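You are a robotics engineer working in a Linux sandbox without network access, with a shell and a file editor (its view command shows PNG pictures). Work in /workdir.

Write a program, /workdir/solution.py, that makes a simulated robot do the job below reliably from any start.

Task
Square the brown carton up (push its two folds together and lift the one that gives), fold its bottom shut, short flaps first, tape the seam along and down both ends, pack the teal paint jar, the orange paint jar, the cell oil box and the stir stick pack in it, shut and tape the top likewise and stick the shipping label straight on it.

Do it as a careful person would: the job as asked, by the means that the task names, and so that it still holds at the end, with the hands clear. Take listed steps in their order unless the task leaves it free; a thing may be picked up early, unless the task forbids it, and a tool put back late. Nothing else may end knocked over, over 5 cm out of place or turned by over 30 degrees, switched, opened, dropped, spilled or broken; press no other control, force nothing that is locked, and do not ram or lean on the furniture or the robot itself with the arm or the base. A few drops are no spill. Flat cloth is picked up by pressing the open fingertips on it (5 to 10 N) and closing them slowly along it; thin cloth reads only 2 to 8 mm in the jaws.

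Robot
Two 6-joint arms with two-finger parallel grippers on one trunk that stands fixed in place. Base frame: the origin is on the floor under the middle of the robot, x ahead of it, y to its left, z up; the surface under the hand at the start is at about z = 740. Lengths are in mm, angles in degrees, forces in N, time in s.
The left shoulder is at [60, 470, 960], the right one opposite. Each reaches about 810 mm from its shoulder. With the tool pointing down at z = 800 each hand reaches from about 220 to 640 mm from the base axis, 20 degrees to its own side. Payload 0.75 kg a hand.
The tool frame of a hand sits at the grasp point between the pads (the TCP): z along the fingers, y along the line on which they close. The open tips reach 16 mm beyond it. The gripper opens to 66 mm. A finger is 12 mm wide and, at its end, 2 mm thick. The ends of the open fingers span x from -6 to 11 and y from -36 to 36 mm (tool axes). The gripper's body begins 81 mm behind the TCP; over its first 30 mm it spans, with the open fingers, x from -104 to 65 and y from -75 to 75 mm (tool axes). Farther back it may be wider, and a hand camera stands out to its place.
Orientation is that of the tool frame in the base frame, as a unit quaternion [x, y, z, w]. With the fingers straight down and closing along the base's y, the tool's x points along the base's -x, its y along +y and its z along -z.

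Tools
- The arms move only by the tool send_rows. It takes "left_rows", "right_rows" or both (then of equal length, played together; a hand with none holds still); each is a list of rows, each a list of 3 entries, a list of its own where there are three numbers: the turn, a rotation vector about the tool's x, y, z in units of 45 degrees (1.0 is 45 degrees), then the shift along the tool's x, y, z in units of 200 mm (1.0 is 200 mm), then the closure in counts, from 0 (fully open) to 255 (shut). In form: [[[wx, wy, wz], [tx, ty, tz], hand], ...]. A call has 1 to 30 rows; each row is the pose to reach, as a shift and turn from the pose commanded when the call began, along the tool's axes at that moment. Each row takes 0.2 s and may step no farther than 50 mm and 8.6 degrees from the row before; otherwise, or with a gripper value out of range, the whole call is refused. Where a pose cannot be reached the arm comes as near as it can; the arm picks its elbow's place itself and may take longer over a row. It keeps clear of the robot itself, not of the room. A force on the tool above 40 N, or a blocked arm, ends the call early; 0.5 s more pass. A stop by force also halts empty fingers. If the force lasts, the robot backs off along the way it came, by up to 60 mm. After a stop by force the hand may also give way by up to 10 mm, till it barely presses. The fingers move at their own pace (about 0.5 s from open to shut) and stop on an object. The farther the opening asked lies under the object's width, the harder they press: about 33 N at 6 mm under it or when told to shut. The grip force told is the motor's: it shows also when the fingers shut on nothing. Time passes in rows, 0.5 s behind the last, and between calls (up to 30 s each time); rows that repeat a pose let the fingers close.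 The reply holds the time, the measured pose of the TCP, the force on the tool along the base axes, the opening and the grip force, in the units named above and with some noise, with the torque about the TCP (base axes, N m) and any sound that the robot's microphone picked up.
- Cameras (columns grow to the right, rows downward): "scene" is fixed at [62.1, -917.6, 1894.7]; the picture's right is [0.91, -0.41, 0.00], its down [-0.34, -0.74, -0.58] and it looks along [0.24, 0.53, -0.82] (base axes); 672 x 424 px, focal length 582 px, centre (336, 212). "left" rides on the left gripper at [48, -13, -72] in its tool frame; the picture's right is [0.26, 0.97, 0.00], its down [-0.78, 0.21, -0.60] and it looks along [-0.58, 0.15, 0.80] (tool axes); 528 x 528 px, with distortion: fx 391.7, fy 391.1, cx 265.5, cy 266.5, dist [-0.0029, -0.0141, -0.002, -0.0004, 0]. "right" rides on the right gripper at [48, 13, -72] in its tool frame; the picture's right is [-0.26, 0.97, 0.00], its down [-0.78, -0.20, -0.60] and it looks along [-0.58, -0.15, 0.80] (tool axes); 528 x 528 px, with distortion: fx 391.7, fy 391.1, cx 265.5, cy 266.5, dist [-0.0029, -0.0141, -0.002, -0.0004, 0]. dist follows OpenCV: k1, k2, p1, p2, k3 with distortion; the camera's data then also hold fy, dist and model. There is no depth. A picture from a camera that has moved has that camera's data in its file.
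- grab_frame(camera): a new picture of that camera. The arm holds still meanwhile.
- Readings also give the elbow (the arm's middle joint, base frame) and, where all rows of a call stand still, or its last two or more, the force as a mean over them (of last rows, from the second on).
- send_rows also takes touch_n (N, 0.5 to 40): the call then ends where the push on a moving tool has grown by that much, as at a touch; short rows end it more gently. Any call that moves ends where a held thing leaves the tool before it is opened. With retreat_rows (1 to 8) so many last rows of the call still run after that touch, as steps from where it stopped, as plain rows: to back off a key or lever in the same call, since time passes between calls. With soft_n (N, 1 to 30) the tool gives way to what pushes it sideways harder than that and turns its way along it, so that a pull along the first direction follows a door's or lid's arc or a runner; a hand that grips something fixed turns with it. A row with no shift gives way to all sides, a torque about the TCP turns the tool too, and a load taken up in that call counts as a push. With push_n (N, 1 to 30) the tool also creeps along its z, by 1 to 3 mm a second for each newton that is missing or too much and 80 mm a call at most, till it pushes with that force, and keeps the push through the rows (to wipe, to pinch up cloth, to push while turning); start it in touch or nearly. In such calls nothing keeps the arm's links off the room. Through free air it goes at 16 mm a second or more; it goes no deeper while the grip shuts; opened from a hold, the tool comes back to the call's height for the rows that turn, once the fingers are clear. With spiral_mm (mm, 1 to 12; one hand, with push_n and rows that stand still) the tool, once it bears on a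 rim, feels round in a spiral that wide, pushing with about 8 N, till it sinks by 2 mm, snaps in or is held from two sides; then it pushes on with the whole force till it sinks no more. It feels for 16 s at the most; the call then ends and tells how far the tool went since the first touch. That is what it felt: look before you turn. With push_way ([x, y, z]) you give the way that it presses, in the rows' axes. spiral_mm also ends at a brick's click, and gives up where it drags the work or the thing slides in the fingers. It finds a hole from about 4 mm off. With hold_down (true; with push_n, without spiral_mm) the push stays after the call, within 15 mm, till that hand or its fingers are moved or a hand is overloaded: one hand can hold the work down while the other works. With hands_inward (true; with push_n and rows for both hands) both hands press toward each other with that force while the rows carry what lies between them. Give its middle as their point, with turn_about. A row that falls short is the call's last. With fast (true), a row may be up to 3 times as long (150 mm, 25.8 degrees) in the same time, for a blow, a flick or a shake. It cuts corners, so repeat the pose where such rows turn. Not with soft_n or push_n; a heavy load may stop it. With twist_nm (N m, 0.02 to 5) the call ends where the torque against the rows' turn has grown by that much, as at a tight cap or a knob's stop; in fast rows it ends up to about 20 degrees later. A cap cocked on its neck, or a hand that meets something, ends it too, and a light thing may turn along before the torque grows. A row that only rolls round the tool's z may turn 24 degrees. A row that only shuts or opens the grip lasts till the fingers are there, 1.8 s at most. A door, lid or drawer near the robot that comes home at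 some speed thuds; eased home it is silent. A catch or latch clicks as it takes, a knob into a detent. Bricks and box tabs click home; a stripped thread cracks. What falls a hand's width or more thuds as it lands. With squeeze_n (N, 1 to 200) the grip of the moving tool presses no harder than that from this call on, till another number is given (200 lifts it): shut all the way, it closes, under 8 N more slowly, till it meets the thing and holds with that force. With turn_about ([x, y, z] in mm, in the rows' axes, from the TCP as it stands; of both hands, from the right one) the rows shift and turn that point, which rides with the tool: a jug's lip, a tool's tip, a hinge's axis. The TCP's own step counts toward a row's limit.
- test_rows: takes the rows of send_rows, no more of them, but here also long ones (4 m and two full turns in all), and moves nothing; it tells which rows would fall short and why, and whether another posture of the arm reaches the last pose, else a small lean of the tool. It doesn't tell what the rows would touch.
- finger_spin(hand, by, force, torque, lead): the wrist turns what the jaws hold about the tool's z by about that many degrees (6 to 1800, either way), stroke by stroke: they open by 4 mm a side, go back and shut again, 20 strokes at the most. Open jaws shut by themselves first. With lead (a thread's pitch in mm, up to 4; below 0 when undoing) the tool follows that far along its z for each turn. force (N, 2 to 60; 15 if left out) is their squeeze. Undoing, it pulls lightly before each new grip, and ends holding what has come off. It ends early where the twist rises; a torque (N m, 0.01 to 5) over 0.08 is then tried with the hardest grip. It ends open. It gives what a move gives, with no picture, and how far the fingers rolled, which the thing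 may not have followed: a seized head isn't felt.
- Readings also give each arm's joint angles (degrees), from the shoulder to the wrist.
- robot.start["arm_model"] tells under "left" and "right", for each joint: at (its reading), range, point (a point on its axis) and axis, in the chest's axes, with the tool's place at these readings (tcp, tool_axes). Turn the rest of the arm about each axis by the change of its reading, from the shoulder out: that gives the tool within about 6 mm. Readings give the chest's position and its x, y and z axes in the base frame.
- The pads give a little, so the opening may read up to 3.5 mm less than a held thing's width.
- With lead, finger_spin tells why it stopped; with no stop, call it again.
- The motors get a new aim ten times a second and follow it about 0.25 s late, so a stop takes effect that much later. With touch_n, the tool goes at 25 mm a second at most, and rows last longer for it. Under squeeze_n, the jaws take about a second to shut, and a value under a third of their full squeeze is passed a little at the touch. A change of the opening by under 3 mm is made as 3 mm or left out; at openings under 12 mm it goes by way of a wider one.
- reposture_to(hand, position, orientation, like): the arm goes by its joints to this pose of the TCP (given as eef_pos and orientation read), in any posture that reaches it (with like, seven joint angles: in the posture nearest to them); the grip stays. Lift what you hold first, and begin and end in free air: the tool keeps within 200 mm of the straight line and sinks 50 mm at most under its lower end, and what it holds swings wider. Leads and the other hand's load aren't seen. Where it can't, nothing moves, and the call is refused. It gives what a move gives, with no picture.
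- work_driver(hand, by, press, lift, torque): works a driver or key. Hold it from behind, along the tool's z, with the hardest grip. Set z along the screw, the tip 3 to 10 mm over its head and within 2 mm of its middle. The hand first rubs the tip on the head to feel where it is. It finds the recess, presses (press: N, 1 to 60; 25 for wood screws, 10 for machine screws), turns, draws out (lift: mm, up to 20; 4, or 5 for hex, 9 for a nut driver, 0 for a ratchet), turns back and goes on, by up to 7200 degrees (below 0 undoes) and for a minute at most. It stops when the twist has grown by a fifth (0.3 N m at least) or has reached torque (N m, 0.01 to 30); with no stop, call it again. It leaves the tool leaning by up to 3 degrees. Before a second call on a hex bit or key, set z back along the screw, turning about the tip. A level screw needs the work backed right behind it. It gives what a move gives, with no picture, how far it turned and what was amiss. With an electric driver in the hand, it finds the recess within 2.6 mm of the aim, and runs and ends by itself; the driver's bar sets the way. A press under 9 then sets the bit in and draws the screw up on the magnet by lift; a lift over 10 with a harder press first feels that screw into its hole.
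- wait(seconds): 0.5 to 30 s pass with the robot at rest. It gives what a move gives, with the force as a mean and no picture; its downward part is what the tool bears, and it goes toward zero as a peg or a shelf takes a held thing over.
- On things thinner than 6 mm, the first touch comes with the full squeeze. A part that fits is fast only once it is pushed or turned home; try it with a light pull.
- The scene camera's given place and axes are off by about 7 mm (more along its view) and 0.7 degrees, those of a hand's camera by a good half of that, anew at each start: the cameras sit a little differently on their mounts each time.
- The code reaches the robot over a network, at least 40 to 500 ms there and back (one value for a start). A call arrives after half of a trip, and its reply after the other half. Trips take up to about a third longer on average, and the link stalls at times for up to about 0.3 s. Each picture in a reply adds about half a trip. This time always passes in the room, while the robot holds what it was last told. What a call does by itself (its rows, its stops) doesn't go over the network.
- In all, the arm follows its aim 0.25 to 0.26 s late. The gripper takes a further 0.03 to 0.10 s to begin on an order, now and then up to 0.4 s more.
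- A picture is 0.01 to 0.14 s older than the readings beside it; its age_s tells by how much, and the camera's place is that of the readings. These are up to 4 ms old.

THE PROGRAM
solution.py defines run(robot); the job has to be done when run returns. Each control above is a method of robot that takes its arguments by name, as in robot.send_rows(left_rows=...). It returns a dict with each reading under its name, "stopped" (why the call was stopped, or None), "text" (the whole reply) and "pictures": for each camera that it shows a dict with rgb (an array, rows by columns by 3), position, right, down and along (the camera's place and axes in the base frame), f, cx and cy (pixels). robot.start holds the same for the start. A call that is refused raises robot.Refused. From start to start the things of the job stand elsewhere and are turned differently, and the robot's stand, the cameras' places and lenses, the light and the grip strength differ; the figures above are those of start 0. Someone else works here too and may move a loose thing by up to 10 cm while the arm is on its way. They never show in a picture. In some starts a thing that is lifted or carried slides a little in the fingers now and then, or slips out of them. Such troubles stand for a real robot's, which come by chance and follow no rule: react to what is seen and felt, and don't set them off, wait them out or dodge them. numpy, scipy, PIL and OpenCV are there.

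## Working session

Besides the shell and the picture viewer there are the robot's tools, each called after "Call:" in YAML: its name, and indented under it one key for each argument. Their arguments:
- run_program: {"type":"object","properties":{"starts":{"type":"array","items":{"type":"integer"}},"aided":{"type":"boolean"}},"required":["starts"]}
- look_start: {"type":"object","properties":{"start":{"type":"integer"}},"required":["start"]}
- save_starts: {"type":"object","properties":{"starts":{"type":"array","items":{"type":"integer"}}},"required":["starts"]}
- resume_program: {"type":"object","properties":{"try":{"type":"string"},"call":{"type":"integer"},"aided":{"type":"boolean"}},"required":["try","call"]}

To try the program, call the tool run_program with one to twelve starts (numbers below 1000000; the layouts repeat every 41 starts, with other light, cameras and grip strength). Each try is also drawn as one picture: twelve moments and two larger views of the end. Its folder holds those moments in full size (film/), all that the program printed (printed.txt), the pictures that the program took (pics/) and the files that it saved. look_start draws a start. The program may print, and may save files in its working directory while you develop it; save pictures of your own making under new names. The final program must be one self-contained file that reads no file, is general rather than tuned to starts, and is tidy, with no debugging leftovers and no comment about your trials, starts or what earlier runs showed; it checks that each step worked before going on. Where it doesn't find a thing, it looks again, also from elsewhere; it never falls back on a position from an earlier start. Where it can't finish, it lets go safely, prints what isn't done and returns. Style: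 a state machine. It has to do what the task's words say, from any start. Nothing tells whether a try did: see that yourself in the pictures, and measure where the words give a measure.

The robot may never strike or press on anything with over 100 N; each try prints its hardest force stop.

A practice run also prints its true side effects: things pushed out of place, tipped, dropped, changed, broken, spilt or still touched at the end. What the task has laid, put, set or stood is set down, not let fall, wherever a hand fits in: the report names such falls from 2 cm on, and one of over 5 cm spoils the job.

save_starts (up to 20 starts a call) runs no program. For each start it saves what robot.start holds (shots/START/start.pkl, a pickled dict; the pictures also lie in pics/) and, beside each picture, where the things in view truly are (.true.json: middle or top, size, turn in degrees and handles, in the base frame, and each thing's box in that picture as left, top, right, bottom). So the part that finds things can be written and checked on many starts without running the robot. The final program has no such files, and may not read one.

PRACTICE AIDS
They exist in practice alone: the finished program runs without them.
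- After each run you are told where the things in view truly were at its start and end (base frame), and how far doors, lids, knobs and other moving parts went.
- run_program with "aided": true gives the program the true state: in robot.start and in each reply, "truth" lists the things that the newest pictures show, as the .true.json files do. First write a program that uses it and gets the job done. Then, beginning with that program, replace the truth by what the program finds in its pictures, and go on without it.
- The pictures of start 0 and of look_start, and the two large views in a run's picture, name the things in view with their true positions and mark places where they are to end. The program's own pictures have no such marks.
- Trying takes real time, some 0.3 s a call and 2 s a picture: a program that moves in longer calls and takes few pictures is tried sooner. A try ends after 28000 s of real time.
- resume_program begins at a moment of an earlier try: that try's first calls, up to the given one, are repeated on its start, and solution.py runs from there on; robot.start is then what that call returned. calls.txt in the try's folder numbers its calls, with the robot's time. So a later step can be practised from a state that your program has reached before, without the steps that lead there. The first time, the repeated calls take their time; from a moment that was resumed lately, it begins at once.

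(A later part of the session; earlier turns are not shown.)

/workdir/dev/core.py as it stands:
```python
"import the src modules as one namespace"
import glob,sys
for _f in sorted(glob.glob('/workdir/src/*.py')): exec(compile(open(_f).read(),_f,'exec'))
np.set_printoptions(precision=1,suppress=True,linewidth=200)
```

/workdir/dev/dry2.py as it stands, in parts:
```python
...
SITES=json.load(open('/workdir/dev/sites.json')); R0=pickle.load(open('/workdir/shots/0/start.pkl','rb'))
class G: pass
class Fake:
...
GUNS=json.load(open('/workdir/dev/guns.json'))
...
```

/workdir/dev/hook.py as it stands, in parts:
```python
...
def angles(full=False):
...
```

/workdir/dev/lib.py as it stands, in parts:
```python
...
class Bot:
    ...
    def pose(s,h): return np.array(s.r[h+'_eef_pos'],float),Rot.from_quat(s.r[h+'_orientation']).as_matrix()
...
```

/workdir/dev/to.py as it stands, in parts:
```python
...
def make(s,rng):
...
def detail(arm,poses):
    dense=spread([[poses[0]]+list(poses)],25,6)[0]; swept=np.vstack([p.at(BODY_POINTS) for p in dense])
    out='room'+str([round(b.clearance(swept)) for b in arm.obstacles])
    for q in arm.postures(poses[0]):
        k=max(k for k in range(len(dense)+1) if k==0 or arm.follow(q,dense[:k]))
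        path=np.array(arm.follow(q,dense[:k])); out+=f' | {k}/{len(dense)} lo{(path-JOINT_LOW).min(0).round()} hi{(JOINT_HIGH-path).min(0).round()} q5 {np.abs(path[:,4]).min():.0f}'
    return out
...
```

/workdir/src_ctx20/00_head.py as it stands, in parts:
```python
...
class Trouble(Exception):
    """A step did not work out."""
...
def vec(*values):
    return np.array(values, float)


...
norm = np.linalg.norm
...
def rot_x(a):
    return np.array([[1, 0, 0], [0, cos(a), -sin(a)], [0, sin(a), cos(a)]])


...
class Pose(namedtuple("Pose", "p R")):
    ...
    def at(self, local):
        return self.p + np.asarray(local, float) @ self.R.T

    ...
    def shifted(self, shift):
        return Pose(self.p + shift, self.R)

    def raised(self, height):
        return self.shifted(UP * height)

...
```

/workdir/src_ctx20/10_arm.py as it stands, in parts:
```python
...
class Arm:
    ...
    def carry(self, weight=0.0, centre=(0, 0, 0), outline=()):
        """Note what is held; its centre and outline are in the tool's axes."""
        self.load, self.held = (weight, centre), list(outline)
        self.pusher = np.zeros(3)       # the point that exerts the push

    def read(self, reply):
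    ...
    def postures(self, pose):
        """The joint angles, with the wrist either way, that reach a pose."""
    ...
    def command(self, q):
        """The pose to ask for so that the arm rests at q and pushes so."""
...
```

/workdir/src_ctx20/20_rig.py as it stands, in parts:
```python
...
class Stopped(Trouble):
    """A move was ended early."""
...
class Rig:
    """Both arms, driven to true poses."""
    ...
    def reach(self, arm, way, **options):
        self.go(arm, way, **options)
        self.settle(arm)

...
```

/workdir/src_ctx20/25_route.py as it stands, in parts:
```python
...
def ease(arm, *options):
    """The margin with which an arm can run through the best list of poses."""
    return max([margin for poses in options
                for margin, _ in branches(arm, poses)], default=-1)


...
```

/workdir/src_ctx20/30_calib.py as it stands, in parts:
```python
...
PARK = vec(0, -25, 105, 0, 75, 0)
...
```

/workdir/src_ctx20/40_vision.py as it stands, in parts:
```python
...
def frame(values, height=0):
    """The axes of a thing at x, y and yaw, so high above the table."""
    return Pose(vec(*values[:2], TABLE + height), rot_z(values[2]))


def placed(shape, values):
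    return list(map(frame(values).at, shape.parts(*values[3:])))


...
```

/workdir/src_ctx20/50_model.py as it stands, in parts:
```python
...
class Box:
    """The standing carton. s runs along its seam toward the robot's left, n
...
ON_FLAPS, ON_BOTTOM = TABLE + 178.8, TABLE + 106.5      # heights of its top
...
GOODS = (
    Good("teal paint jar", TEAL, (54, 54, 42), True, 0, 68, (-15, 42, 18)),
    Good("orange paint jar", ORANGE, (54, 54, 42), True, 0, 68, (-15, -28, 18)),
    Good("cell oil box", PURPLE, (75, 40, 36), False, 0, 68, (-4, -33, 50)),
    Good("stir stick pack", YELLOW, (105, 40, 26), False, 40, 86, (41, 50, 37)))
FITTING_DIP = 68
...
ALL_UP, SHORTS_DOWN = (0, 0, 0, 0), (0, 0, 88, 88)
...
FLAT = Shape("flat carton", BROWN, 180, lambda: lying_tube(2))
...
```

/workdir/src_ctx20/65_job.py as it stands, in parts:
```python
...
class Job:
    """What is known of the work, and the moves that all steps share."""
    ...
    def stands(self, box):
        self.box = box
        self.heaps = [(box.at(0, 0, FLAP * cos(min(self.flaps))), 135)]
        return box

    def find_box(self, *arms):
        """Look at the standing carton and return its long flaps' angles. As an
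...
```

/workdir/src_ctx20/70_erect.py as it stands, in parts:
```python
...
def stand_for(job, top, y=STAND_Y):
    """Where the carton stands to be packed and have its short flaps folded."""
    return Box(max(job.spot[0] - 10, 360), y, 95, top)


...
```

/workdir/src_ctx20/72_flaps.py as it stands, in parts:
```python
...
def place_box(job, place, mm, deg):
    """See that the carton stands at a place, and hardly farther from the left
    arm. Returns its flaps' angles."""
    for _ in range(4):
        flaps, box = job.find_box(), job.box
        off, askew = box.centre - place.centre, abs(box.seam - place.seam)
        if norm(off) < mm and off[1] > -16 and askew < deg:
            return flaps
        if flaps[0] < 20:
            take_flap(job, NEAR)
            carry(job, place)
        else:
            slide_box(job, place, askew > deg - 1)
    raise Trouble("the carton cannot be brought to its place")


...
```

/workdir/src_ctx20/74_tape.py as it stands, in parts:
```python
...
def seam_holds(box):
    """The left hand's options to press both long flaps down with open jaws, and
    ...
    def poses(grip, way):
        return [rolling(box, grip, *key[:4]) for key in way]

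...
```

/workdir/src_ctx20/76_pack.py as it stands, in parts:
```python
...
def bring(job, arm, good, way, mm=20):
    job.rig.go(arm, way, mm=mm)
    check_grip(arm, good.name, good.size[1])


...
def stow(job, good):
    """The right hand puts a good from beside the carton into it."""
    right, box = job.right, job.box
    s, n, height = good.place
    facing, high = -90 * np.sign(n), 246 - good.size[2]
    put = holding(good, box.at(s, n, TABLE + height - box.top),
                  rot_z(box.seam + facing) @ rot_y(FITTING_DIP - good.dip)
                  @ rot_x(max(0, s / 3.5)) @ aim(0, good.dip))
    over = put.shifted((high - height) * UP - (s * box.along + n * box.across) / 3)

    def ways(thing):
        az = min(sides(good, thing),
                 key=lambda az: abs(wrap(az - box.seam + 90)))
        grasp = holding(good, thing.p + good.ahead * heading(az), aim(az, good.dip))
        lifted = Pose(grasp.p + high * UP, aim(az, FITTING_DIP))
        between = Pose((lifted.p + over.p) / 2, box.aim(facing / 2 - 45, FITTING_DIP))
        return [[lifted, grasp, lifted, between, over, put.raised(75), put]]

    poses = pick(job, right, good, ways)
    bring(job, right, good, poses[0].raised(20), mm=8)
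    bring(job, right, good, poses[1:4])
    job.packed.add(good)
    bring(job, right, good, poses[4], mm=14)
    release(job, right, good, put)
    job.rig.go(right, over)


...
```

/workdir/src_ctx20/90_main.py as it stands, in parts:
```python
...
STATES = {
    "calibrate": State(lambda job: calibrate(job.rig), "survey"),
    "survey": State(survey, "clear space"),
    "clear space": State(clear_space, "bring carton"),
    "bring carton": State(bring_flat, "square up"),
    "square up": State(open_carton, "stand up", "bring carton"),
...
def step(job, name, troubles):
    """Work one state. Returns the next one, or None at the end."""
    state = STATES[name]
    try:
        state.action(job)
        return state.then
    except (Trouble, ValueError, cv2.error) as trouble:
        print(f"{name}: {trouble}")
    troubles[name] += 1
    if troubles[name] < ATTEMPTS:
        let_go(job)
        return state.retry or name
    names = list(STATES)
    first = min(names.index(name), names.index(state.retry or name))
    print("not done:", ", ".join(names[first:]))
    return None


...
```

```bash
cd /workdir/dev; cat > to2.py <<'E'
from to import *
import sys
def best(j):
    r=core.probe(j)[0]
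    s=max(r,key=lambda s:min(r[s]))
    return [round(v[0]) for v in r[s]]
for lay in (30,6):
    j=make(lay,None); print(lay,j.spot,j.turn_y)
    for seam in (125,130,135,140,145,150):
        print('seam',seam)
        for dy in (30,15,0,-15,-30):
            row=[]
            for dx in (-30,-15,0,15,30):
                j.box=Box(j.spot[0]+dx,j.spot[1]+dy,seam,ON_FLAPS); row.append(best(j))
            print('  dy',dy,row)
j=make(30,None)
rated,hand,course=core.probe(j)
print(detail(j.right,[hand(j.right,90,*k) for k in course(1)]))
print(detail(j.right,[hand(j.right,-90,*k) for k in course(1)]))
for k in course(1)[:4]: print([q.round() for q in j.right.postures(hand(j.right,90,*k))],[q.round() for q in j.right.postures(hand(j.right,-90,*k))])
E
time python to2.py
```

```text
30 [ 415. -120.  740.] -220.0
seam 125
  dy 30 [[11, 22], [11, 22], [11, 22], [11, 22], [11, 21]]
  dy 15 [[11, 22], [11, 22], [11, 22], [11, 22], [11, 22]]
  dy 0 [[11, 22], [11, 22], [11, 22], [11, 22], [11, 22]]
  dy -15 [[11, 22], [11, 22], [11, 22], [11, 22], [11, 22]]
  dy -30 [[11, 22], [11, 22], [11, 22], [11, 22], [11, 22]]
seam 130
  dy 30 [[11, 22], [11, 22], [11, 22], [11, 19], [11, 15]]
  dy 15 [[11, 22], [11, 22], [11, 22], [11, 21], [11, 17]]
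  dy 0 [[11, 22], [11, 22], [11, 22], [11, 22], [11, 18]]
  dy -15 [[11, 22], [11, 22], [11, 22], [11, 22], [11, 19]]
  dy -30 [[11, 22], [11, 22], [11, 22], [11, 22], [11, 20]]
seam 135
  dy 30 [[11, 22], [11, 22], [11, 18], [11, 8], [11, -1]]
  dy 15 [[11, 22], [11, 22], [11, 19], [11, 14], [11, -1]]
  dy 0 [[11, 22], [11, 22], [11, 21], [11, 17], [11, -1]]
  dy -15 [[11, 22], [11, 22], [11, 22], [11, 18], [11, 8]]
  dy -30 [[11, 22], [11, 22], [11, 22], [11, 19], [11, 14]]
seam 140
  dy 30 [[11, 20], [11, 16], [11, -1], [11, -1], [11, -1]]
  dy 15 [[11, 22], [11, 18], [11, 9], [11, -1], [11, -1]]
  dy 0 [[11, 22], [11, 20], [11, 15], [11, -1], [11, -1]]
  dy -15 [[11, 22], [11, 21], [11, 16], [11, 0], [11, -1]]
  dy -30 [[11, 22], [11, 21], [11, 17], [11, 10], [11, -1]]
seam 145
  dy 30 [[11, 13], [11, -1], [11, -1], [11, -1], [11, -1]]
  dy 15 [[11, 16], [11, -1], [11, -1], [11, -1], [11, -1]]
  dy 0 [[11, 18], [11, 11], [11, -1], [11, -1], [11, -1]]
  dy -15 [[11, 19], [11, 14], [11, -1], [11, -1], [11, -1]]
  dy -30 [[11, 19], [11, 15], [11, 5], [11, -1], [11, -1]]
seam 150
  dy 30 [[11, -1], [11, -1], [11, -1], [11, -1], [11, -1]]
  dy 15 [[11, -1], [11, -1], [11, -1], [11, -1], [11, -1]]
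  dy 0 [[11, 6], [11, -1], [11, -1], [11, -1], [11, -1]]
  dy -15 [[11, 11], [11, -1], [11, -1], [11, -1], [11, -1]]
  dy -30 [[11, 13], [11, -3], [11, -1], [11, -1], [11, -1]]
6 [ 350. -120.  740.] -207.02135398695054
seam 125
  dy 30 [[15, 8], [15, 8], [15, 8], [15, 8], [15, 8]]
  dy 15 [[15, 8], [15, 8], [15, 8], [15, 8], [15, 8]]
  dy 0 [[15, 8], [15, 8], [15, 8], [15, 8], [15, 8]]
  dy -15 [[15, 8], [15, 8], [15, 8], [15, 8], [15, 8]]
  dy -30 [[15, 8], [15, 8], [15, 8], [15, 8], [15, 8]]
seam 130
  dy 30 [[15, 8], [15, 8], [15, 8], [15, 8], [15, 8]]
  dy 15 [[15, 8], [15, 8], [15, 8], [15, 8], [15, 8]]
  dy 0 [[15, 8], [15, 8], [15, 8], [15, 8], [15, 8]]
  dy -15 [[15, 8], [15, 8], [15, 8], [15, 8], [15, 8]]
  dy -30 [[15, 8], [15, 8], [15, 8], [15, 8], [15, 8]]
seam 135
  dy 30 [[15, 8], [15, 8], [15, 8], [15, 8], [15, 8]]
  dy 15 [[15, 8], [15, 8], [15, 8], [15, 8], [15, 8]]
  dy 0 [[15, 8], [15, 8], [15, 8], [15, 8], [15, 8]]
  dy -15 [[15, 8], [15, 8], [15, 8], [15, 8], [15, 8]]
  dy -30 [[15, 8], [15, 8], [15, 8], [15, 8], [15, 8]]
seam 140
  dy 30 [[15, 8], [15, 8], [15, 8], [15, 8], [15, 8]]
  dy 15 [[15, 8], [15, 8], [15, 8], [15, 8], [15, 8]]
  dy 0 [[15, 8], [15, 8], [15, 8], [15, 8], [15, 8]]
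  dy -15 [[15, 8], [15, 8], [15, 8], [15, 8], [15, 8]]
  dy -30 [[15, 8], [15, 8], [15, 8], [15, 8], [15, 8]]
seam 145
  dy 30 [[15, 8], [15, 8], [15, 8], [15, 8], [15, 8]]
  dy 15 [[15, 8], [15, 8], [15, 8], [15, 8], [15, 8]]
  dy 0 [[15, 8], [15, 8], [15, 8], [15, 8], [15, 8]]
  dy -15 [[15, 8], [15, 8], [15, 8], [15, 8], [15, 8]]
  dy -30 [[15, 8], [15, 8], [15, 8], [15, 8], [15, 8]]
seam 150
  dy 30 [[12, 8], [14, 8], [15, 8], [15, 8], [15, -1]]
  dy 15 [[13, 8], [15, 8], [15, 8], [15, 8], [15, 2]]
  dy 0 [[14, 8], [15, 8], [15, 8], [15, 8], [15, 8]]
  dy -15 [[15, 8], [15, 8], [15, 8], [15, 8], [15, 8]]
  dy -30 [[15, 8], [15, 8], [15, 8], [15, 8], [15, 8]]
room[121, 148, 45] | 59/59 lo[161. 115.  27. 194. 163. 110.] hi[151.  15.  60.  96.  15.  54.] q5 61
room[121, 168, 33] | 33/59 lo[161. 115.  27. 194. 163. 290.] hi[151.  15.  60.  96.  15.   6.] q5 61
[array([ 20.,  52.,  32.,  24., 108., -25.])] [array([ 20.,  52.,  32.,  24., 108., 155.])]
[array([ 20.,  53.,  44.,  22.,  96., -30.]), array([  20.,   53.,   44., -158.,  -96.,  150.])] [array([ 20.,  53.,  44.,  22.,  96., 150.]), array([  20.,   53.,   44., -158.,  -96.,  -30.])]
[array([ 21.,  50.,  49.,  23.,  93., -30.]), array([  21.,   50.,   49., -157.,  -93.,  150.])] [array([ 21.,  50.,  49.,  23.,  93., 150.]), array([  21.,   50.,   49., -157.,  -93.,  -30.])]
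[array([ 21.,  50.,  48.,  23.,  95., -29.]), array([  21.,   50.,   48., -157.,  -95.,  151.])] [array([ 21.,  50.,  48.,  23.,  95., 151.]), array([  21.,   50.,   48., -157.,  -95.,  -29.])]
real	0m17.830s
user	0m17.788s
sys	0m0.040s
```

```bash
cd /workdir; cat dev/dry2.py; sed -n 1,62p src/68_room.py
```

```text
#!/usr/bin/env python3
# usage: dry2.py [-u STATE] layouts... : kinematic run of the whole state machine with ideal vision; prints failures and small clearances
import os; os.environ['OMP_NUM_THREADS']=os.environ['OPENBLAS_NUM_THREADS']='1'
import sys,json,pickle,traceback; sys.path.insert(0,'/workdir/dev')
from core import *
import core
import layouts
SITES=json.load(open('/workdir/dev/sites.json')); R0=pickle.load(open('/workdir/shots/0/start.pkl','rb'))
class G: pass
class Fake:
    class Refused(Exception): pass
    def __init__(s): s.start=R0; s.r=dict(R0,stopped=None,heard=None,text='')
    def send_rows(s,**kw):
        G.calls+=1
        for a in G.job.rig.arms:
            h=a.name; q=a.goal; p=a.forward(q)
            s.r[h+'_eef_pos']=p.p.tolist(); s.r[h+'_orientation']=Rotation.from_matrix(p.R).as_quat().tolist(); s.r[h+'_joint angles']=np.insert(q,2,0).tolist(); s.r[h+'_ft_force']=[0,0,0]; s.r[h+'_finger_gap']=66*(1-a.grip/255)
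        return s.r
    def reposture_to(s,**kw): return s.r
    def wait(s,**kw): return s.r
def note(k,v,lim):
    if v<lim:
        fr=[x for x in traceback.extract_stack() if '/src/7' in x.filename or '/src/68' in x.filename]
        k=(f'{fr[-1].name[:9]}{fr[-1].lineno}' if fr else G.state,k); G.low[k]=min(G.low.get(k,99),v)
def boxdist(pts,pose,lo,hi):
    l=pose.local(pts); return np.maximum(vec(*lo)-l,l-vec(*hi)).max(1).min()
DENSE=np.vstack([HAND_POINTS,[(x,y,z) for x in(-22,22) for y in(-37,0,37) for z in(-81,-111)],[(-65,y,-81) for y in(-25,25)]]); DENSE=DENSE[DENSE[:,2]<0]
def points(a,q):
    g=33*(1-a.grip/255)+2; ax,pt,tool=a.links(q)
    return tool.at(np.vstack([DENSE,[(0,y*(g+t),z) for y in(-1,1) for z,t in((16,0),(-30,14))],*a.held])),np.linspace(pt[2],pt[3],6)
def gundist(p): return min(boxdist(p,frame(G.job.seen['tape gun']),*b) for b in(((-61,-12,0),(77,12,51)),((85,-28,0),(177,78,63)),((177,-47,0),(248,25,63))))
GUNS=json.load(open('/workdir/dev/guns.json'))
play0=Rig.play
def play(s,paths,*a,**k):
    j=G.job
    for i in range(len(next(iter(paths.values())))):
        P={m:points(m,paths[m][i] if m in paths else m.goal) for m in s.arms}
        (pl,fl),(pr,fr)=P.values(); d=lambda a,b:norm(a[:,None]-b,axis=2).min()
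        note('arms',min(d(pl,pr),d(pl,fr)-30,d(fl,pr)-30),14)
        for m in paths:
            p=P[m][0]; n=m.name[0]
            note(n+'plat',PLATFORM.clearance(p),6); note(n+'table',p[:len(DENSE),2].min()-TABLE,6)
            note(n+'joint',m.margin(paths[m][i]),3.5); note(n+'elbow',paths[m][i][2]-CRANK,14)
            if 'label' not in G.state: note(n+'label',boxdist(p,frame(j.seen['label']),(-57,-59,0),(86,59,76)),8)
            if not any(w in G.state for w in('pack','clear','top','label','restore')): note(n+'goods',boxdist(p,frame(j.seen[BOARD.name]),(-88,-88,0),(88,88,50)),4)
            if not any(w in G.state for w in('tape',)): note(n+'gun',gundist(p),20)
    if j.box and 'tape' not in G.state: note('boxgun',j.box.block.clearance(frame(j.seen['tape gun'],37).at(GUN_OUTLINE)),20)
    return play0(s,paths,*a,**k)
Rig.play=play; Rig.look=lambda s,arm=None:setattr(G,'pics',G.pics+1)
core.fit=lambda shape,guess,views,*a:Fit(1+(shape.name=='carton' and 'tape' in G.state and guess[-1]>80 and any(f.line.startswith('require(min') for f in traceback.extract_stack())),np.array(guess,float))
core.feel_table=lambda rig,arm,pose:(rig.go(arm,pose),pose)[1]; core.start_fold=lambda rig,a,b,u:(rig.move(a,b),rig.move(a.shifted(12*u),b.shifted(8*UP-12*u)))
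core.require=lambda ok,msg:None
core.shows_tape=lambda *a:True; core.table_edge=lambda v:G.edge; core.slits=lambda v,f,a:-a
core.search=lambda shape,views,*v,**k:Fit(1,G.true[shape.name].copy())
core.stands_out=lambda *a:True
loc0=Job.locate
def loc(j,shape,guess,*a,**k):
    if os.environ.get('V') and G.state=='bring carton': G.path+=' '+str(np.rint(guess).astype(int))
    return loc0(j,shape,guess,*a,**k)
Job.locate=loc
def one(s):
    G.path=str(np.rint(SITES[s]['flat']).astype(int)) if os.environ.get('V') else ''
    T=layouts.layout(s); S=SITES[s]; G.edge=max(S['e']+12,228); G.calls=G.pics=0; G.low={}
    t=T.get('red tape gun') or dict(handles=[[358,-620,777]],yaw=0)
    G.true={'flat carton':vec(*S['flat']),'order board':vec(*S['board'],5),'label':vec(*S['label']),'tape gun':vec(*GUNS.get(str(s),[G.edge+130,min(-540,placed(FLAT,vec(*S['flat']))[1][:,1].min()-205),0]))}
    for g,p in zip(GOODS,((-50,55),(50,55),(-65,-45),(38,-45))): G.true[g.name]=vec(*frame(S['board']).at((*p,0))[:2],S['board'][2]+90*('oil' in g.name))
    j=G.job=Job(Fake()); j.seen=dict(G.true); err=''
    for a in j.rig.arms: a.goal=a.q=PARK; a.sent=a.command(PARK)
    G.state='survey'
    while G.state and G.state!=UNTIL:
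        try: STATES[G.state].action(j)
        except Exception as e: err=f'FAIL {G.state}: {e!r} '+str([(f.filename.split('/')[-1][:2],f.lineno) for f in traceback.extract_tb(e.__traceback__)][1:4]); break
        G.state=STATES[G.state].then
    return f'{s} x{j.spot[0]:.0f} c{G.calls} p{G.pics} '+' '.join(f"{a}:{b}={v:.0f}" for (a,b),v in G.low.items())+' '+err+G.path
if __name__=='__main__':
    a=sys.argv[1:]; UNTIL=None
    if a[:1]==['-u']: UNTIL=a[1]; a=a[2:]
    import multiprocessing as mp
    with mp.Pool(2) as p:
        for l in p.imap(one,[int(x) for x in a] or range(41)): print(l,flush=True)

# ---------------------------------------------------------------- making room

SLACK = 10              # added to a stroke that was lost in the arm's softness
STEERING = .22          # degrees that one hand can turn the flat carton in a mm
GRID = vec(10, 10, 4)   # on which the flat carton's way is planned


def sliding(arm, track, twist=0):
    """The options to run the fingertips along points, at slopes that grip."""
    radial = azimuth(np.mean(track, axis=0) - arm.shoulder)
    points = [track[0] + 100 * UP, *track, track[-1] + 100 * UP]
    azimuths = radial + twist * np.pad(np.linspace(-.5, .5, len(track)), 1, "edge")
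    return [[tips_at(point, aim(az, dip, roll)) for point, az in zip(points, azimuths)]
            for dip, roll in ((88, 0), (79, 0), (49, 90), (49, -90))]


def track_of(local, old, new):
    """The way of a point on a thing that goes from old values to new ones."""
    return [frame(values).at(local) for values in np.linspace(old, new, 5)]


def slide(job, tracks, force=19, twist=0):
    """Press fingertips on a loose thing and take it along, {arm: points}. To
    twist it on the way, the fingers are spread."""
    rig = job.rig
    ways = {}
    for arm, track in tracks.items():
        arm.grip = OPEN if twist else SHUT
        ways[arm] = job.enter(arm, *sliding(arm, track, twist), enough=8)

    def all_go(part, drag=None, **options):
        push = {arm: force * (drag * heading(azimuth(track[-1] - track[0])) - UP)
                for arm, track in tracks.items() if drag is not None}
        rig.move(**{arm.name: part(way) for arm, way in ways.items()},
                 push=push, **options)

    all_go(lambda way: way[1].raised(12), mm=20)
    require(all(arm.pose.p[2] < arm.target.p[2] + 9 for arm in ways),
            "something is in the way of the fingers")
    rig.settle(*ways, within=3)
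    all_go(lambda way: way[1], 0, mm=6, relax=False)
    all_go(lambda way: way[1], .2, relax=False)
    all_go(lambda way: way[2:-1], .42, mm=12, relax=False)
    all_go(lambda way: way[-2], 0, relax=False)
    all_go(lambda way: way[-1], mm=20)


def shift(job, local, old, new):
    """Slide a thing with the hand that reaches, or else a part of the way.
    Returns its new values."""
    track = track_of(local, old, new)
    margins = {arm: ease(arm, *sliding(arm, track)[:2]) for arm in job.rig.arms}
    idle, arm = sorted(margins, key=margins.get)
    if margins[arm] < 5 and norm((new - old)[:2]) > 30:
        return shift(job, local, old, old + .7 * (new - old))
    job.park(idle)
    slide(job, {arm: track})
    return new


def slide_box(job, place, turning):
```

```bash
cd /workdir; sed -n 200,240p src/72_flaps.py; cat src/74_tape.py; grep -n "place_box" src/*.py
```

```text
    rig.go(right, near[1], mm=10)
    fold(right, NEAR, near)
    rig.move(far[-2], push={left: -10 * UP})
    rig.move(far[-1], near[-1], mm=15)
    job.flaps = SPRUNG
    require(min(job.find_box()) > 35, "a long flap has not stayed down")


# ---------------------------------------------------------------- taping

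ROLL, ROLLER = vec(131, 26, 0), vec(236, -35, 0)    # from the handle's middle
HANDLE = 24
BITE = vec(40, 0, -4)
GRIP = Pose(vec(39, 0, -6), aim(0, 37, 180))    # once the gun has drooped
GUN_OUTLINE = [(x, y, z) for z in (-29, 29) for x, y in (
    (248, -35), (236, -47), (189, 25), (173, 64), (134, 80), (95, 64))]
STRIP = np.vstack([drum(24, -24, 24) + ROLLER, cuboid(1, 1, -24, 24) + (160, 20, 0)])

# The roller's way: s, h, the handle's slope, how far the gun yields in the
# grip, the lean of the surface's normal toward the left end, and the force.
READY = ((-165, 50, 90), (-165, 10, 90), (-150, -40, 93), (-136, -64, 93))
NEAR_END = ((-120, -66, 93, 1, -90, 1), (-119, -62, 93, 6.5, -90, 6),
            (-119, -44, 93, 6.5, -90, 6), (-119, -26, 93, 6.5, -90, 6),
            (-119, -10, 93, 6.5, -90, 6), (-121, -8, 92, 1, -90, 0),
            (-120, 8, 87, 1, -90, 0), (-112, 18, 80, 1, 0, 0),
            (-96, 17, 75, 1, 0, 0), (-94, 10, 74, 1, 0, 13),
            (-79, 10, 70, 1, 0, 13), (-55, 10, 66, 2, 0, 13))
ALONG = ((-25, 10, 66, 2, 0, 13), (10, 10, 65, 2, 0, 13), (45, 10, 63, 2, 0, 13),
         (75, 10, 60, 3, 0, 12), (100, 10, 57, 3, 0, 12))
FAR_END = ((102, 15, 55, 0, 0, 0), (122, 13, 51, 0, 0, 0),
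           (128, 2, 48, 0, 0, 0), (126, -12, 45, 0, 0, 0),
           (119, -13, 42, -2, 90, 1), (119, -13, 41, -5.5, 90, 6),
           (119, -30, 41, -5.5, 90, 6), (119, -46, 41, -5.5, 90, 6),
           (119, -63, 41, -5.5, 90, 6))
CUT = ((119, -64, 52, -5.5, 90, 5), (122, -64, 60, -5.5, 90, 5))
AWAY = ((148, -60, 64), (142, 45, 72), (-60, 70, 68))


def gun_ways(values):
    """The right hand's options to come down on the handle."""
    gun = frame(values, HANDLE_HEIGHT)
    return [[bite.raised(110), bite.raised(22), bite] for off in (0, 5, -5, 10, -10)
            for bite in [gun.then(Pose(BITE, aim(off, 55, 180)))]]


def take_gun(job):
    """Lift the gun in a light grip, so that it droops until its handle bears
    against the palm, and only then hold it fast."""
    rig, right = job.rig, job.right
    gun = job.find_again(GUN, right, distance=360)
    right.grip = OPEN
    poses = job.enter(right, *gun_ways(gun), enough=5)
    job.confirm(GUN, right)
    above = right.goal
    rig.reach(right, poses[1], mm=20)
    rig.track(right=[poses[2].raised(8), poses[2]])
    job.grasp(right, above, squeeze_n=16)
    right.carry(4.3, GRIP.local(vec(115, 10, 0)), GRIP.local(vec(*GUN_OUTLINE)))
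    rig.go(right, poses[0], mm=12)
    rig.grip(right, SHUT, squeeze_n=200)
    check_grip(right, GUN.name, HANDLE)
    if max(frame(gun).apart(frame(job.gun_home))) > 20:
        poses, above = choose(right, gun_ways(job.gun_home), 5)
        job.taken[right] = Taken(above, poses[2], right.gap)
        job.seen[GUN.name] = job.gun_home


def sight_gun(job):
    """The right hand's pose in the gun's axes, as the left camera sees it. A
    glare may hide the top of the roll."""
    def grip(tilt, x, z):
        return Pose(GRIP.p + (x, 0, z), rot_y(tilt) @ GRIP.R)

    def parts(tilt, x, z, glare=0):
        gun = job.right.pose.raised(-TABLE).then(grip(tilt, x, z).inverse())
        return [gun.at(drum(108, -24, 24) + ROLL + (glare, 0, 0)), gun.at(STRIP)]

    shape = Shape("tape", TAPE, 360, parts, more=1, play=(2, 2, .01))
    views = [job.rig.look(job.left)]
    quality, values = best_of(fit(shape, (0, 0, 0, tilt, 0, 0), views, 35, 99)
                              for tilt in (0, -5, 4))
    require(quality > .35 and abs(values[3]) < 9, "the gun sits badly in the hand")
    return grip(*values[3:])


def rolling(box, grip, s, h, slope, lag=0):
    """The hand's pose that has the roller over the seam and the handle rising
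    ahead by a slope, when the gun yields in the grip by the angle lag."""
    def axes(angle):
        down = -cos(angle) * box.along - sin(angle) * UP
        return np.c_[down, np.cross(down, box.across), -box.across]

    return Pose(box.at(s, 0, h) - axes(slope) @ (ROLLER - grip.p),
                axes(slope + lag) @ grip.R)


def roll_along(job, grip, way):
    rig, right, box = job.rig, job.right, job.box
    right.pusher = grip.local(ROLLER)
    for *key, lean, force in way:
        normal = sin(lean) * box.along + cos(lean) * UP
        rig.play(rig.plan(None, rolling(box, grip, *key), 6, 2.5),
                 push={right: -force * normal})
        require(right.lag < 25, "the gun is caught")
        rig.learn(right, .35)


def seam_holds(box):
    """The left hand's options to press both long flaps down with open jaws, and
    then to make room for the gun and press on the far one."""
    return [[tips_at(box.at(62, n, h), box.aim(180, dip)) for n, h in (
        (0, 85), (0, 55), (0, 42), (0, 30), (0, 18), (0, 9), (0, 4),
        (0, 34), (75, 39))]
        + [tips_at(box.at(15, 54, h), box.aim(115, 49, roll)) for h in (30, -1)]
        for dip in (42, 34) for roll in (-90, 90)]


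def hold_beside(job, way):
    rig, left = job.rig, job.left
    rig.go(left, way[0], mm=8)
    left.grip = SHUT
    rig.reach(left, way[1:3], mm=15)
    rig.go(left, way[3], mm=8, relax=False)
    rig.move(way[3], push={left: -15 * UP}, relax=False)


def lay_tape(job):
    """Run the gun up the right end, along the seam and down the left end."""
    rig, left, right, box = job.rig, job.left, job.right, job.box

    def poses(grip, way):
        return [rolling(box, grip, *key[:4]) for key in way]

    whole = READY + NEAR_END + ALONG + FAR_END + AWAY
    left.grip = OPEN
    hold = job.enter(left, *seam_holds(box))
    rig.settle(left)
    job.enter(right, poses(GRIP, whole))
    check_grip(right, GUN.name, HANDLE)
    grip = sight_gun(job)
    require(right.follow(right.goal, poses(grip, whole)),
            "the gun sits badly in the hand")
    job.confirm_box(left)
    rig.track(left=hold[1:7])
    rig.move(hold[6], push={left: -20 * UP}, relax=False)
    rig.reach(right, poses(grip, READY[1:]), mm=14)
    roll_along(job, grip, NEAR_END)
    hold_beside(job, hold[7:])
    roll_along(job, grip, ALONG + FAR_END)
    rig.heard.clear()
    for key in CUT:
        if "snap" not in "".join(rig.heard):
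            roll_along(job, grip, [key])
    rig.go(right, poses(grip, AWAY), mm=15)
    rig.go(left, left.target.backed(70))


def shows_tape(view, box, s, h):
    """Tape has a warmer hue than the card on both sides of it."""
    colours = sample(view.rgb, view.pixels(np.array([
        [box.at(s, middle + n, h) for n in range(-9, 10, 2)]
        for middle in (0, -50, 50)]))).mean(1) + 1
    warmth = colours[:, :2] / colours[:, 1:]
    return any(warmth[0] > 1.045 * warmth[1:].max(0))


def check_tape(job):
    """Look from both ends, since a glare may hide the tape from one."""
    job.find_box()
    box = job.box
    views = {end: job.watch(arm, box.at(end * HALF_LONG, 0, 0), 280,
                            *azimuth(-end * box.along) - vec(0, 20, 40))
             for arm, end in ((job.left, LEFT), (job.right, RIGHT))}
    require(all(any(shows_tape(view, box, s, 0) for view in views.values())
                for s in range(-96, 97, 16)), "the tape does not cover the seam")
    require(all(shows_tape(views[end], box, end * HALF_LONG, h) for end in views
                for h in (-14, -36)), "the tape does not reach down both ends")


def tape(job):
    """Tape the seam along and down both ends."""
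    place_box(job, spot_for(job), 25, 6)
    take_gun(job)
    lay_tape(job)
    job.put_back(job.right)
    check_tape(job)
    job.flaps = ALL_DOWN


src/72_flaps.py:95:    place_box(job, stand_for(job, job.box.top), 40, 14)
src/72_flaps.py:97:        place_box(job, stand_for(job, job.box.top, STAND_Y + 25), 15, 5)
src/72_flaps.py:150:def place_box(job, place, mm, deg):
src/72_flaps.py:169:    place_box(job, spot_for(job), 25, 8)
src/74_tape.py:174:    place_box(job, spot_for(job), 25, 6)
src/76_pack.py:8:    place_box(job, spot_for(job), 40, 10)
src/76_pack.py:221:        place_box(job, Box(x, y, stand.seam, top), 18, 12)
src/78_label.py:121:    place_box(job, planned.place, 16, 12)
```

```bash
cd /workdir/dev; cat > dry3.py <<'E'
from dry2 import *
import dry2, copy
def pb(job,place,mm,deg):
    while True:
        o=G.rng.uniform(-1,1,2)*mm
        if norm(o)<mm and o[1]>-16 and norm(o)>.5*mm: break
    a=G.rng.choice([-1,1])*G.rng.uniform(.4,1)*deg
    G.pert.append((round(o[0]),round(o[1]),round(a)))
    job.stands(Box(*(place.centre[:2]+o),place.seam+a,place.top))
    return job.find_box()
core.place_box=pb
def one(arg):
    s,seed=arg; G.rng=np.random.default_rng(s*100+seed); G.path=''
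    S=SITES[s]; G.edge=max(S['e']+12,228); G.calls=G.pics=0; G.low={}
    G.true={'flat carton':vec(*S['flat']),'order board':vec(*S['board'],5),'label':vec(*S['label']),'tape gun':vec(*GUNS.get(str(s),[G.edge+130,min(-540,placed(FLAT,vec(*S['flat']))[1][:,1].min()-205),0]))}
    for g,p in zip(GOODS,((-50,55),(50,55),(-65,-45),(38,-45))): G.true[g.name]=vec(*frame(S['board']).at((*p,0))[:2],S['board'][2]+90*('oil' in g.name))
    j=G.job=Job(Fake()); j.seen=dict(G.true); err=''
    for a in j.rig.arms: a.goal=a.q=PARK; a.sent=a.command(PARK)
    G.state='survey'
    while G.state:
        G.pert=[]
        try: STATES[G.state].action(j)
        except Exception as e:
            err+=f'\n   FAIL {G.state} {G.pert}: {str(e)[:30]} '+str([(f.filename.split('/')[-1][:2],f.lineno) for f in traceback.extract_tb(e.__traceback__)][1:3])
            j.taken={}
            for a in j.rig.arms: a.carry(); a.goal=a.q=PARK; a.sent=a.command(PARK)
            if G.state=='turn over': j.flaps=ALL_UP; j.stands(stand_for(j,ON_BOTTOM))
        G.state=STATES[G.state].then
    return f'{s} x{j.spot[0]:.0f}'+err
if __name__=='__main__':
    Rig.play=dry2.play0
    import multiprocessing as mp
    with mp.Pool(2) as p:
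        for l in p.imap(one,[(s,int(k)) for k in sys.argv[1:] for s in range(41)]): print(l,flush=True)
E
time timeout 500 python dry3.py 0 1 > /tmp/d3.txt 2>&1; grep -B1 FAIL /tmp/d3.txt | grep -v '^--'; grep -v FAIL /tmp/d3.txt | head -41 | tr '\n' ' '
```

```text
0 x357
   FAIL fold bottom short flaps [(9, 18, 13)]: the left arm cannot follow its [('72', 110), ('72', 131)]
3 x411
   FAIL fold bottom short flaps [(20, 26, 11)]: the right arm cannot follow it [('72', 100), ('72', 42)]
4 x402
   FAIL turn over [(33, 19, 7)]: out of the right arm's reach [('76', 75), ('76', 57)]
10 x360
   FAIL pack cell oil [(-16, 2, 10)]: out of the right arm's reach [('76', 223), ('76', 186)]
20 x411
   FAIL turn over [(22, -1, 6)]: out of the right arm's reach [('76', 75), ('76', 57)]
   FAIL tape top [(20, -2, -4)]: out of the left arm's reach [('74', 176), ('74', 128)]
28 x405
   FAIL pack stir sticks [(-3, 13, -8)]: out of the right arm's reach [('76', 223), ('76', 186)]
39 x363
   FAIL turn over [(24, 18, 9)]: out of the right arm's reach [('76', 75), ('76', 57)]
13 x402
   FAIL turn over [(22, 26, 9)]: out of the right arm's reach [('76', 75), ('76', 57)]
18 x402
   FAIL tape bottom [(13, -5, -6)]: out of the left arm's reach [('74', 176), ('74', 128)]
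   FAIL turn over [(12, 23, 4)]: out of the right arm's reach [('76', 75), ('76', 57)]
20 x411
   FAIL turn over [(28, 28, 6)]: out of the right arm's reach [('76', 75), ('76', 57)]
28 x405
   FAIL tape bottom [(14, -7, -2)]: out of the left arm's reach [('74', 176), ('74', 128)]
29 x411
   FAIL pack stir sticks [(1, 13, -8)]: out of the right arm's reach [('76', 223), ('76', 186)]
30 x415
   FAIL fold bottom short flaps [(24, 18, 11)]: the right arm cannot follow it [('72', 100), ('72', 42)]
   FAIL tape bottom [(16, -7, -4)]: out of the left arm's reach [('74', 176), ('74', 128)]
   FAIL tape top [(23, 2, -5)]: out of the left arm's reach [('74', 176), ('74', 128)]
35 x369
   FAIL pack cell oil [(-14, 5, 12)]: out of the right arm's reach [('76', 223), ('76', 186)]
38 x402
   FAIL tape bottom [(13, -9, -3)]: out of the left arm's reach [('74', 176), ('74', 128)]
   FAIL turn over [(21, 33, 6)]: out of the right arm's reach [('76', 75), ('76', 57)]
0 x357 1 x350 2 x350 3 x411 4 x402 5 x357 6 x350 7 x350 8 x350 9 x357 10 x360 11 x357 12 x354 13 x402 14 x350 15 x350 16 x350 17 x354 18 x402 19 x351 20 x411 21 x360 22 x381 23 x354 24 x357 25 x360 26 x360 27 x354 28 x405 29 x411 30 x415 31 x369 32 x354 33 x350 34 x351 35 x369 36 x354 37 x369 38 x402 39 x363 40 x369 
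real	3m20.326s
user	6m33.883s
sys	0m0.618s
```

```bash
cd /workdir/dev; cat > to3.py <<'E'
from to import *
j=make(30,None)
for d in ((0,0,0),(16,-7,-4),(23,2,-5),(10,-15,-6)):
    b=Box(j.spot[0]+d[0],j.spot[1]+d[1],140+d[2],ON_FLAPS)
    print(d)
    for o in seam_holds(b):
        print('  ',round(ease(j.left,o)),detail(j.left,o))
    print('  ',[[q.round().astype(int).tolist() for q in j.left.postures(p)] for p in [seam_holds(b)[0][k] for k in (0,6,8,9,10)]])
E
python to3.py; cd ..; grep -n "Trouble" src/00_head.py src/10_arm.py src/20_rig.py src/25_route.py src/65_job.py; sed -n 1,33p src/65_job.py
```

```text
(0, 0, 0)
   14 room[106, 127, 331] | 26/26 lo[216. 123.  26. 128. 128. 189.] hi[104.  14.  87. 134.  48. 113.] q5 26 | 16/26 lo[228. 123.  68. 308.  62.  18.] hi[104.  37.  87.   0. 149. 293.] q5 26
   14 room[106, 127, 331] | 40/40 lo[216. 123.  26. 128. 113.  14.] hi[104.  14.  84. 116.  48. 113.] q5 11 | 17/40 lo[229. 123.  68. 308.  62.  11.] hi[104.  37.  84.  17. 139. 293.] q5 16
   14 room[90, 127, 344] | 27/27 lo[216. 122.  26. 101. 120. 188.] hi[103.  14.  80. 134.  48.  86.] q5 18 | 16/27 lo[229. 122.  77. 281.  71.  30.] hi[103.  37.  80.  13. 141. 266.] q5 18
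   3 room[90, 127, 344] | 40/40 lo[215. 122.  26.  28.  27. 194.] hi[103.  14.  78. 222.  92.  64.] q5 0 | 40/40 lo[215. 122.  26. 208.  71.  14.] hi[103.  14.  78.  42.  48. 244.] q5 0
   [[[68, 27, 73, -32, 40, 45], [68, 27, 73, 148, -40, -135]], [[68, 31, 82, -44, 30, 59], [68, 31, 82, 136, -30, -121]], [[59, 23, 88, -34, 26, 44], [59, 23, 88, 146, -26, -136]], [[44, 54, 31, 36, 75, 26], [44, 54, 31, -144, -75, -154]], [[44, 54, 37, 38, 70, 22], [44, 54, 37, -142, -70, -158]]]
(16, -7, -4)
   -1 room[106, 127, 319] | 22/26 lo[217. 126.  21. 136. 127. 183.] hi[107.  13.  92. 143.  48. 125.] q5 25 | 15/26 lo[227. 126.  66. 316.  65.  11.] hi[107.  35.  92.   1. 148. 305.] q5 25
   -1 room[106, 127, 319] | 36/40 lo[214. 126.   8. 136. 117.  27.] hi[107.   4.  89. 118.  43. 125.] q5 15 | 15/40 lo[227. 126.  66. 316.  65.  11.] hi[107.  35.  91.  10. 145. 305.] q5 22
   -1 room[90, 127, 332] | 23/27 lo[217. 125.  25. 106. 116. 181.] hi[107.  14.  84. 142.  51.  94.] q5 14 | 15/27 lo[227. 125.  75. 286.  75.  24.] hi[107.  36.  84.  14. 137. 274.] q5 14
   -1 room[90, 127, 332] | 36/40 lo[214. 125.  11. 106. 106.  26.] hi[107.   5.  83.  94.  44.  94.] q5 4 | 16/40 lo[226. 125.  75. 286.  75.  26.] hi[107.  36.  83.  31. 130. 274.] q5 7
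   [[[65, 28, 71, -25, 37, 35], [65, 28, 71, 155, -37, -145]], [[65, 33, 79, -36, 26, 47], [65, 33, 79, 144, -26, -133]], [[56, 26, 83, -22, 25, 28], [56, 26, 83, 158, -25, -152]], [], []]
(23, 2, -5)
   -1 room[106, 127, 331] | 22/26 lo[216. 126.  19. 138. 125. 179.] hi[109.  11.  91. 143.  46. 128.] q5 23 | 14/26 lo[226. 126.  68. 318.  66.  14.] hi[109.  37.  91.   9. 146. 308.] q5 23
   -1 room[106, 127, 331] | 35/40 lo[213. 126.  25. 138. 118.  27.] hi[109.  12.  89. 117.  50. 128.] q5 16 | 15/40 lo[225. 126.  68. 318.  66.   4.] hi[109.  37.  90.   4. 144. 308.] q5 21
   -1 room[97, 127, 339] | 23/27 lo[216. 124.  23. 105. 114. 178.] hi[108.  13.  84. 142.  49.  95.] q5 12 | 15/27 lo[225. 124.  77. 285.  78.  16.] hi[108.  38.  84.   7. 135. 275.] q5 12
   -1 room[97, 127, 339] | 35/40 lo[213. 124.  26. 105. 106.  25.] hi[108.  12.  83.  93.  50.  95.] q5 4 | 16/40 lo[224. 124.  77. 285.  78.   4.] hi[108.  38.  83.  11. 128. 275.] q5 5
   [[[63, 27, 73, -23, 36, 31], [63, 27, 73, 157, -36, -149]], [[63, 31, 82, -34, 24, 44], [63, 31, 82, 146, -24, -136]], [[54, 26, 84, -17, 23, 22], [54, 26, 84, 163, -23, -158]], [], []]
(10, -15, -6)
   -1 room[106, 127, 317] | 21/26 lo[219. 127.  29. 138. 127. 181.] hi[107.  17.  93. 147.  54. 128.] q5 25 | 14/26 lo[228. 127.  65. 318.  65.  15.] hi[107.  35.  93.  10. 148. 308.] q5 25
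   -1 room[106, 127, 317] | 35/40 lo[215. 127.  17. 138. 118.  30.] hi[107.   8.  91. 118.  48. 128.] q5 16 | 15/40 lo[227. 127.  65. 318.  65.   6.] hi[107.  35.  92.   6. 145. 308.] q5 22
   -1 room[90, 127, 334] | 23/27 lo[218. 125.  14. 107. 115. 179.] hi[107.   9.  86. 142.  45.  97.] q5 13 | 15/27 lo[227. 125.  74. 287.  76.  18.] hi[107.  36.  86.   9. 136. 277.] q5 13
   -1 room[90, 127, 334] | 35/40 lo[215. 125.  19. 107. 106.  28.] hi[107.   9.  85.  96.  48.  97.] q5 4 | 16/40 lo[227. 125.  74. 287.  76.  10.] hi[107.  36.  85.  17. 129. 277.] q5 6
   [[[65, 29, 70, -23, 37, 32], [65, 29, 70, 157, -37, -148]], [[65, 33, 79, -34, 26, 44], [65, 33, 79, 146, -26, -136]], [[56, 27, 82, -18, 25, 23], [56, 27, 82, 162, -25, -157]], [], []]
src/00_head.py:19:class Trouble(Exception):
src/00_head.py:25:        raise Trouble(otherwise)
src/20_rig.py:3:class Stopped(Trouble):
src/20_rig.py:107:                raise Trouble(f"the {arm.name} arm cannot follow its path")
src/25_route.py:50:        raise Trouble(f"out of the {arm.name} arm's reach")
src/25_route.py:71:    raise Trouble(f"no free way for the {arm.name} arm")
src/65_job.py:116:        raise Trouble(f"the {shape.name} seems to have moved")

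# ---------------------------------------------------------------- the job

OVERVIEW = {"left": (48, 70), "right": (-18, 18, 48)}
SURE = .42          # the quality from which on a fit counts
Taken = namedtuple("Taken", "above grasp gap")


def check_grip(arm, name, width):
    require(width / 3 < arm.gap < width + 8, f"the {name} is not held")


class Job:
    """What is known of the work, and the moves that all steps share."""

    def __init__(self, robot):
        self.rig = Rig(robot)
        self.left, self.right = self.rig.arms
        self.seen = {}              # each thing's last values, by its name
        self.heaps = []
        self.spot = None            # where the carton is shut and taped
        self.turn_y = None          # where it is turned over, clear of the gun
        self.box = None
        self.flaps = ALL_UP
        self.taken = {}             # where each hand has to return what it holds
        self.packed = set()         # the goods that have reached the carton
        self.doubted = np.zeros(2)  # where a thing was last missed
        self.board_home = self.gun_home = None

    def swing(self, arm, posture):
        for stop in route(arm, posture, self.heaps):
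            self.rig.swing(**{arm.name: stop})
```

```bash
cd /workdir; sed -n 15,30p src/00_head.py; sed -n 1,8p src/20_rig.py; sed -n 98,110p src/20_rig.py; grep -n "out of reach" src/*.py
python - <<'E'
import re
def sub(f,a,b):
    s=open(f).read(); assert s.count(a)==1,(f,a,s.count(a)); open(f,'w').write(s.replace(a,b))
sub('src/20_rig.py','class Stopped(Trouble):','class OutOfReach(Trouble):\n    """An arm cannot take a pose."""\n\n\nclass Stopped(Trouble):')
sub('src/20_rig.py','raise Trouble(f"the {arm.name} arm cannot follow its path")','raise OutOfReach(f"the {arm.name} arm cannot follow its path")')
sub('src/25_route.py','raise Trouble(f"out of the {arm.name} arm\'s reach")','raise OutOfReach(f"out of the {arm.name} arm\'s reach")')
sub('src/65_job.py','        self.board_home = self.gun_home = None\n','        self.overreached = False    # whether the last state found a pose too far\n        self.board_home = self.gun_home = None\n')
sub('src/72_flaps.py','''    arm. Returns its flaps' angles."""
    for _ in range(4):
        flaps, box = job.find_box(), job.box
        off, askew = box.centre - place.centre, abs(box.seam - place.seam)
''','''    arm; more exactly when it was out of reach. Returns its flaps' angles."""
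    for rigour in [3.5, 2.5] * job.overreached + [1] * 4:
        flaps, box = job.find_box(), job.box
        off = rigour * (box.centre - place.centre)
        askew = rigour * abs(box.seam - place.seam)
''')
sub('src/90_main.py','''        state.action(job)
        return state.then
    except (Trouble, ValueError, cv2.error) as trouble:
        print(f"{name}: {trouble}")
''','''        state.action(job)
        job.overreached = False
        return state.then
    except (Trouble, ValueError, cv2.error) as trouble:
        print(f"{name}: {trouble}")
        job.overreached = isinstance(trouble, OutOfReach)
''')
sub('src/50_model.py','(-15, -28, 18)','(-11, -28, 18)')
sub('src/50_model.py','(-4, -33, 50)','(-5, -33, 50)')
sub('src/50_model.py','(41, 50, 37)','(43, 50, 37)')
sub('src/76_pack.py','''    """The right hand puts a good from beside the carton into it."""''','''    """The right hand puts a good from beside the carton into it. At the left
    end, it comes down clear of those that lie in the middle."""''')
sub('src/76_pack.py','rot_x(max(0, s / 3.5))','rot_x(max(0, s / 3.1))')
sub('src/76_pack.py','''n * box.across) / 3)
''','''n * box.across) / 3)
    clear = put.shifted(max(0, s / 6) * box.along)
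''')
sub('src/76_pack.py','over, put.raised(75), put]]','over, clear.raised(75), put]]')
sub('src/76_pack.py','bring(job, right, good, poses[4], mm=14)','bring(job, right, good, [clear.raised(75), clear.raised(30)], mm=13)')
E
grep -n "def go" -A14 src/20_rig.py; grep -n "def settle" -A22 src/20_rig.py; grep -n "def learn" -A14 src/20_rig.py
```

```text
TABLE = 740.0


class Trouble(Exception):
    """A step did not work out."""


def require(ok, otherwise):
    if not ok:
        raise Trouble(otherwise)


# ---------------------------------------------------------------- geometry

def vec(*values):
# ---------------------------------------------------------------- moving

class Stopped(Trouble):
    """A move was ended early."""


class FellShort(Stopped):
    """An arm did not get to a pose."""
        """Joint paths along straight lines through the waypoints."""
        ways = {arm: [arm.target] + ([way] if isinstance(way, Pose) else way)
                for arm, way in zip(self.arms, (left, right)) if way}
        paths = {}
        for arm, poses in zip(ways, spread(list(ways.values()), mm, deg)):
            start = arm.follow(arm.q, [arm.target])
            arm.goal = start[0] if start else arm.goal
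            paths[arm] = arm.follow(arm.goal, poses)
            if paths[arm] is None:
                raise Trouble(f"the {arm.name} arm cannot follow its path")
        joints = np.hstack([[arm.goal] + path for arm, path in paths.items()])
        joints = np.vstack([
            np.linspace(a, b, 2 + int(np.abs(b - a).max() / (1.5 * deg)))[1:]
src/20_rig.py:91:            if reply["stopped"] or "out of reach" in reply["text"]:
src/20_rig.py:95:                       else FellShort("a pose was out of reach"))
src/20_rig.py:191:        raise FellShort("a posture was out of reach")
124:    def go(self, arm, way, **options):
125-        self.move(**{arm.name: way}, **options)
126-
127-    def learn(self, arm, gain, keep_push=True):
128-        """Add a share of the joints' errors to the lead. With keep_push, what
129-        would change the force of the push is left out."""
130-        error = arm.goal - arm.q
131-        if np.abs(error[[3, 5]]).max() > 12:
132-            wrong = arm.pose.inverse().then(arm.target)
133-            error = arm.nearby(arm.q, arm.pose.then(wrong)) - arm.q
134-        if keep_push and arm.push.any():
135-            load = arm.push @ arm.jacobian(arm.q, arm.pose.at(arm.pusher))[:3]
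136-            give = COMPLIANCE * load
137-            error = error - give * (load @ error) / (load @ give)
138-        overshot = error * arm.lean < -.12
142:    def settle(self, *arms, within=1.8, tries=1, gain=.9):
143-        """Close in on the poses aimed at."""
144-        for _ in range(tries):
145-            off = [arm for arm in arms if arm.lag > within]
146-            if not off:
147-                return
148-            for arm in off:
149-                self.learn(arm, gain, keep_push=False)
150-            self.play({arm: [arm.goal] * 2 for arm in off})
151-
152-    def reach(self, arm, way, **options):
153-        self.go(arm, way, **options)
154-        self.settle(arm)
155-
156-    def track(self, left=None, right=None, limit=26):
157-        """Follow poses one by one against loads; False if they are too great."""
158-        ways = {arm: way for arm, way in zip(self.arms, (left, right)) if way}
159-        for i in range(max(map(len, ways.values()))):
160-            step = [way and way[min(i, len(way) - 1)] for way in (left, right)]
161-            self.play(self.plan(*step, 20, 6))
162-            if any(norm(arm.force) > limit or arm.lag > 25 for arm in ways):
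163-                return False
164-            for arm in ways:
127:    def learn(self, arm, gain, keep_push=True):
128-        """Add a share of the joints' errors to the lead. With keep_push, what
129-        would change the force of the push is left out."""
130-        error = arm.goal - arm.q
131-        if np.abs(error[[3, 5]]).max() > 12:
132-            wrong = arm.pose.inverse().then(arm.target)
133-            error = arm.nearby(arm.q, arm.pose.then(wrong)) - arm.q
134-        if keep_push and arm.push.any():
135-            load = arm.push @ arm.jacobian(arm.q, arm.pose.at(arm.pusher))[:3]
136-            give = COMPLIANCE * load
137-            error = error - give * (load @ error) / (load @ give)
138-        overshot = error * arm.lean < -.12
139-        arm.lean = np.where(np.abs(error) > .12, np.sign(error), arm.lean)
140-        arm.bias = arm.bias + gain * error * np.where(overshot, .5, 1)
141-
```

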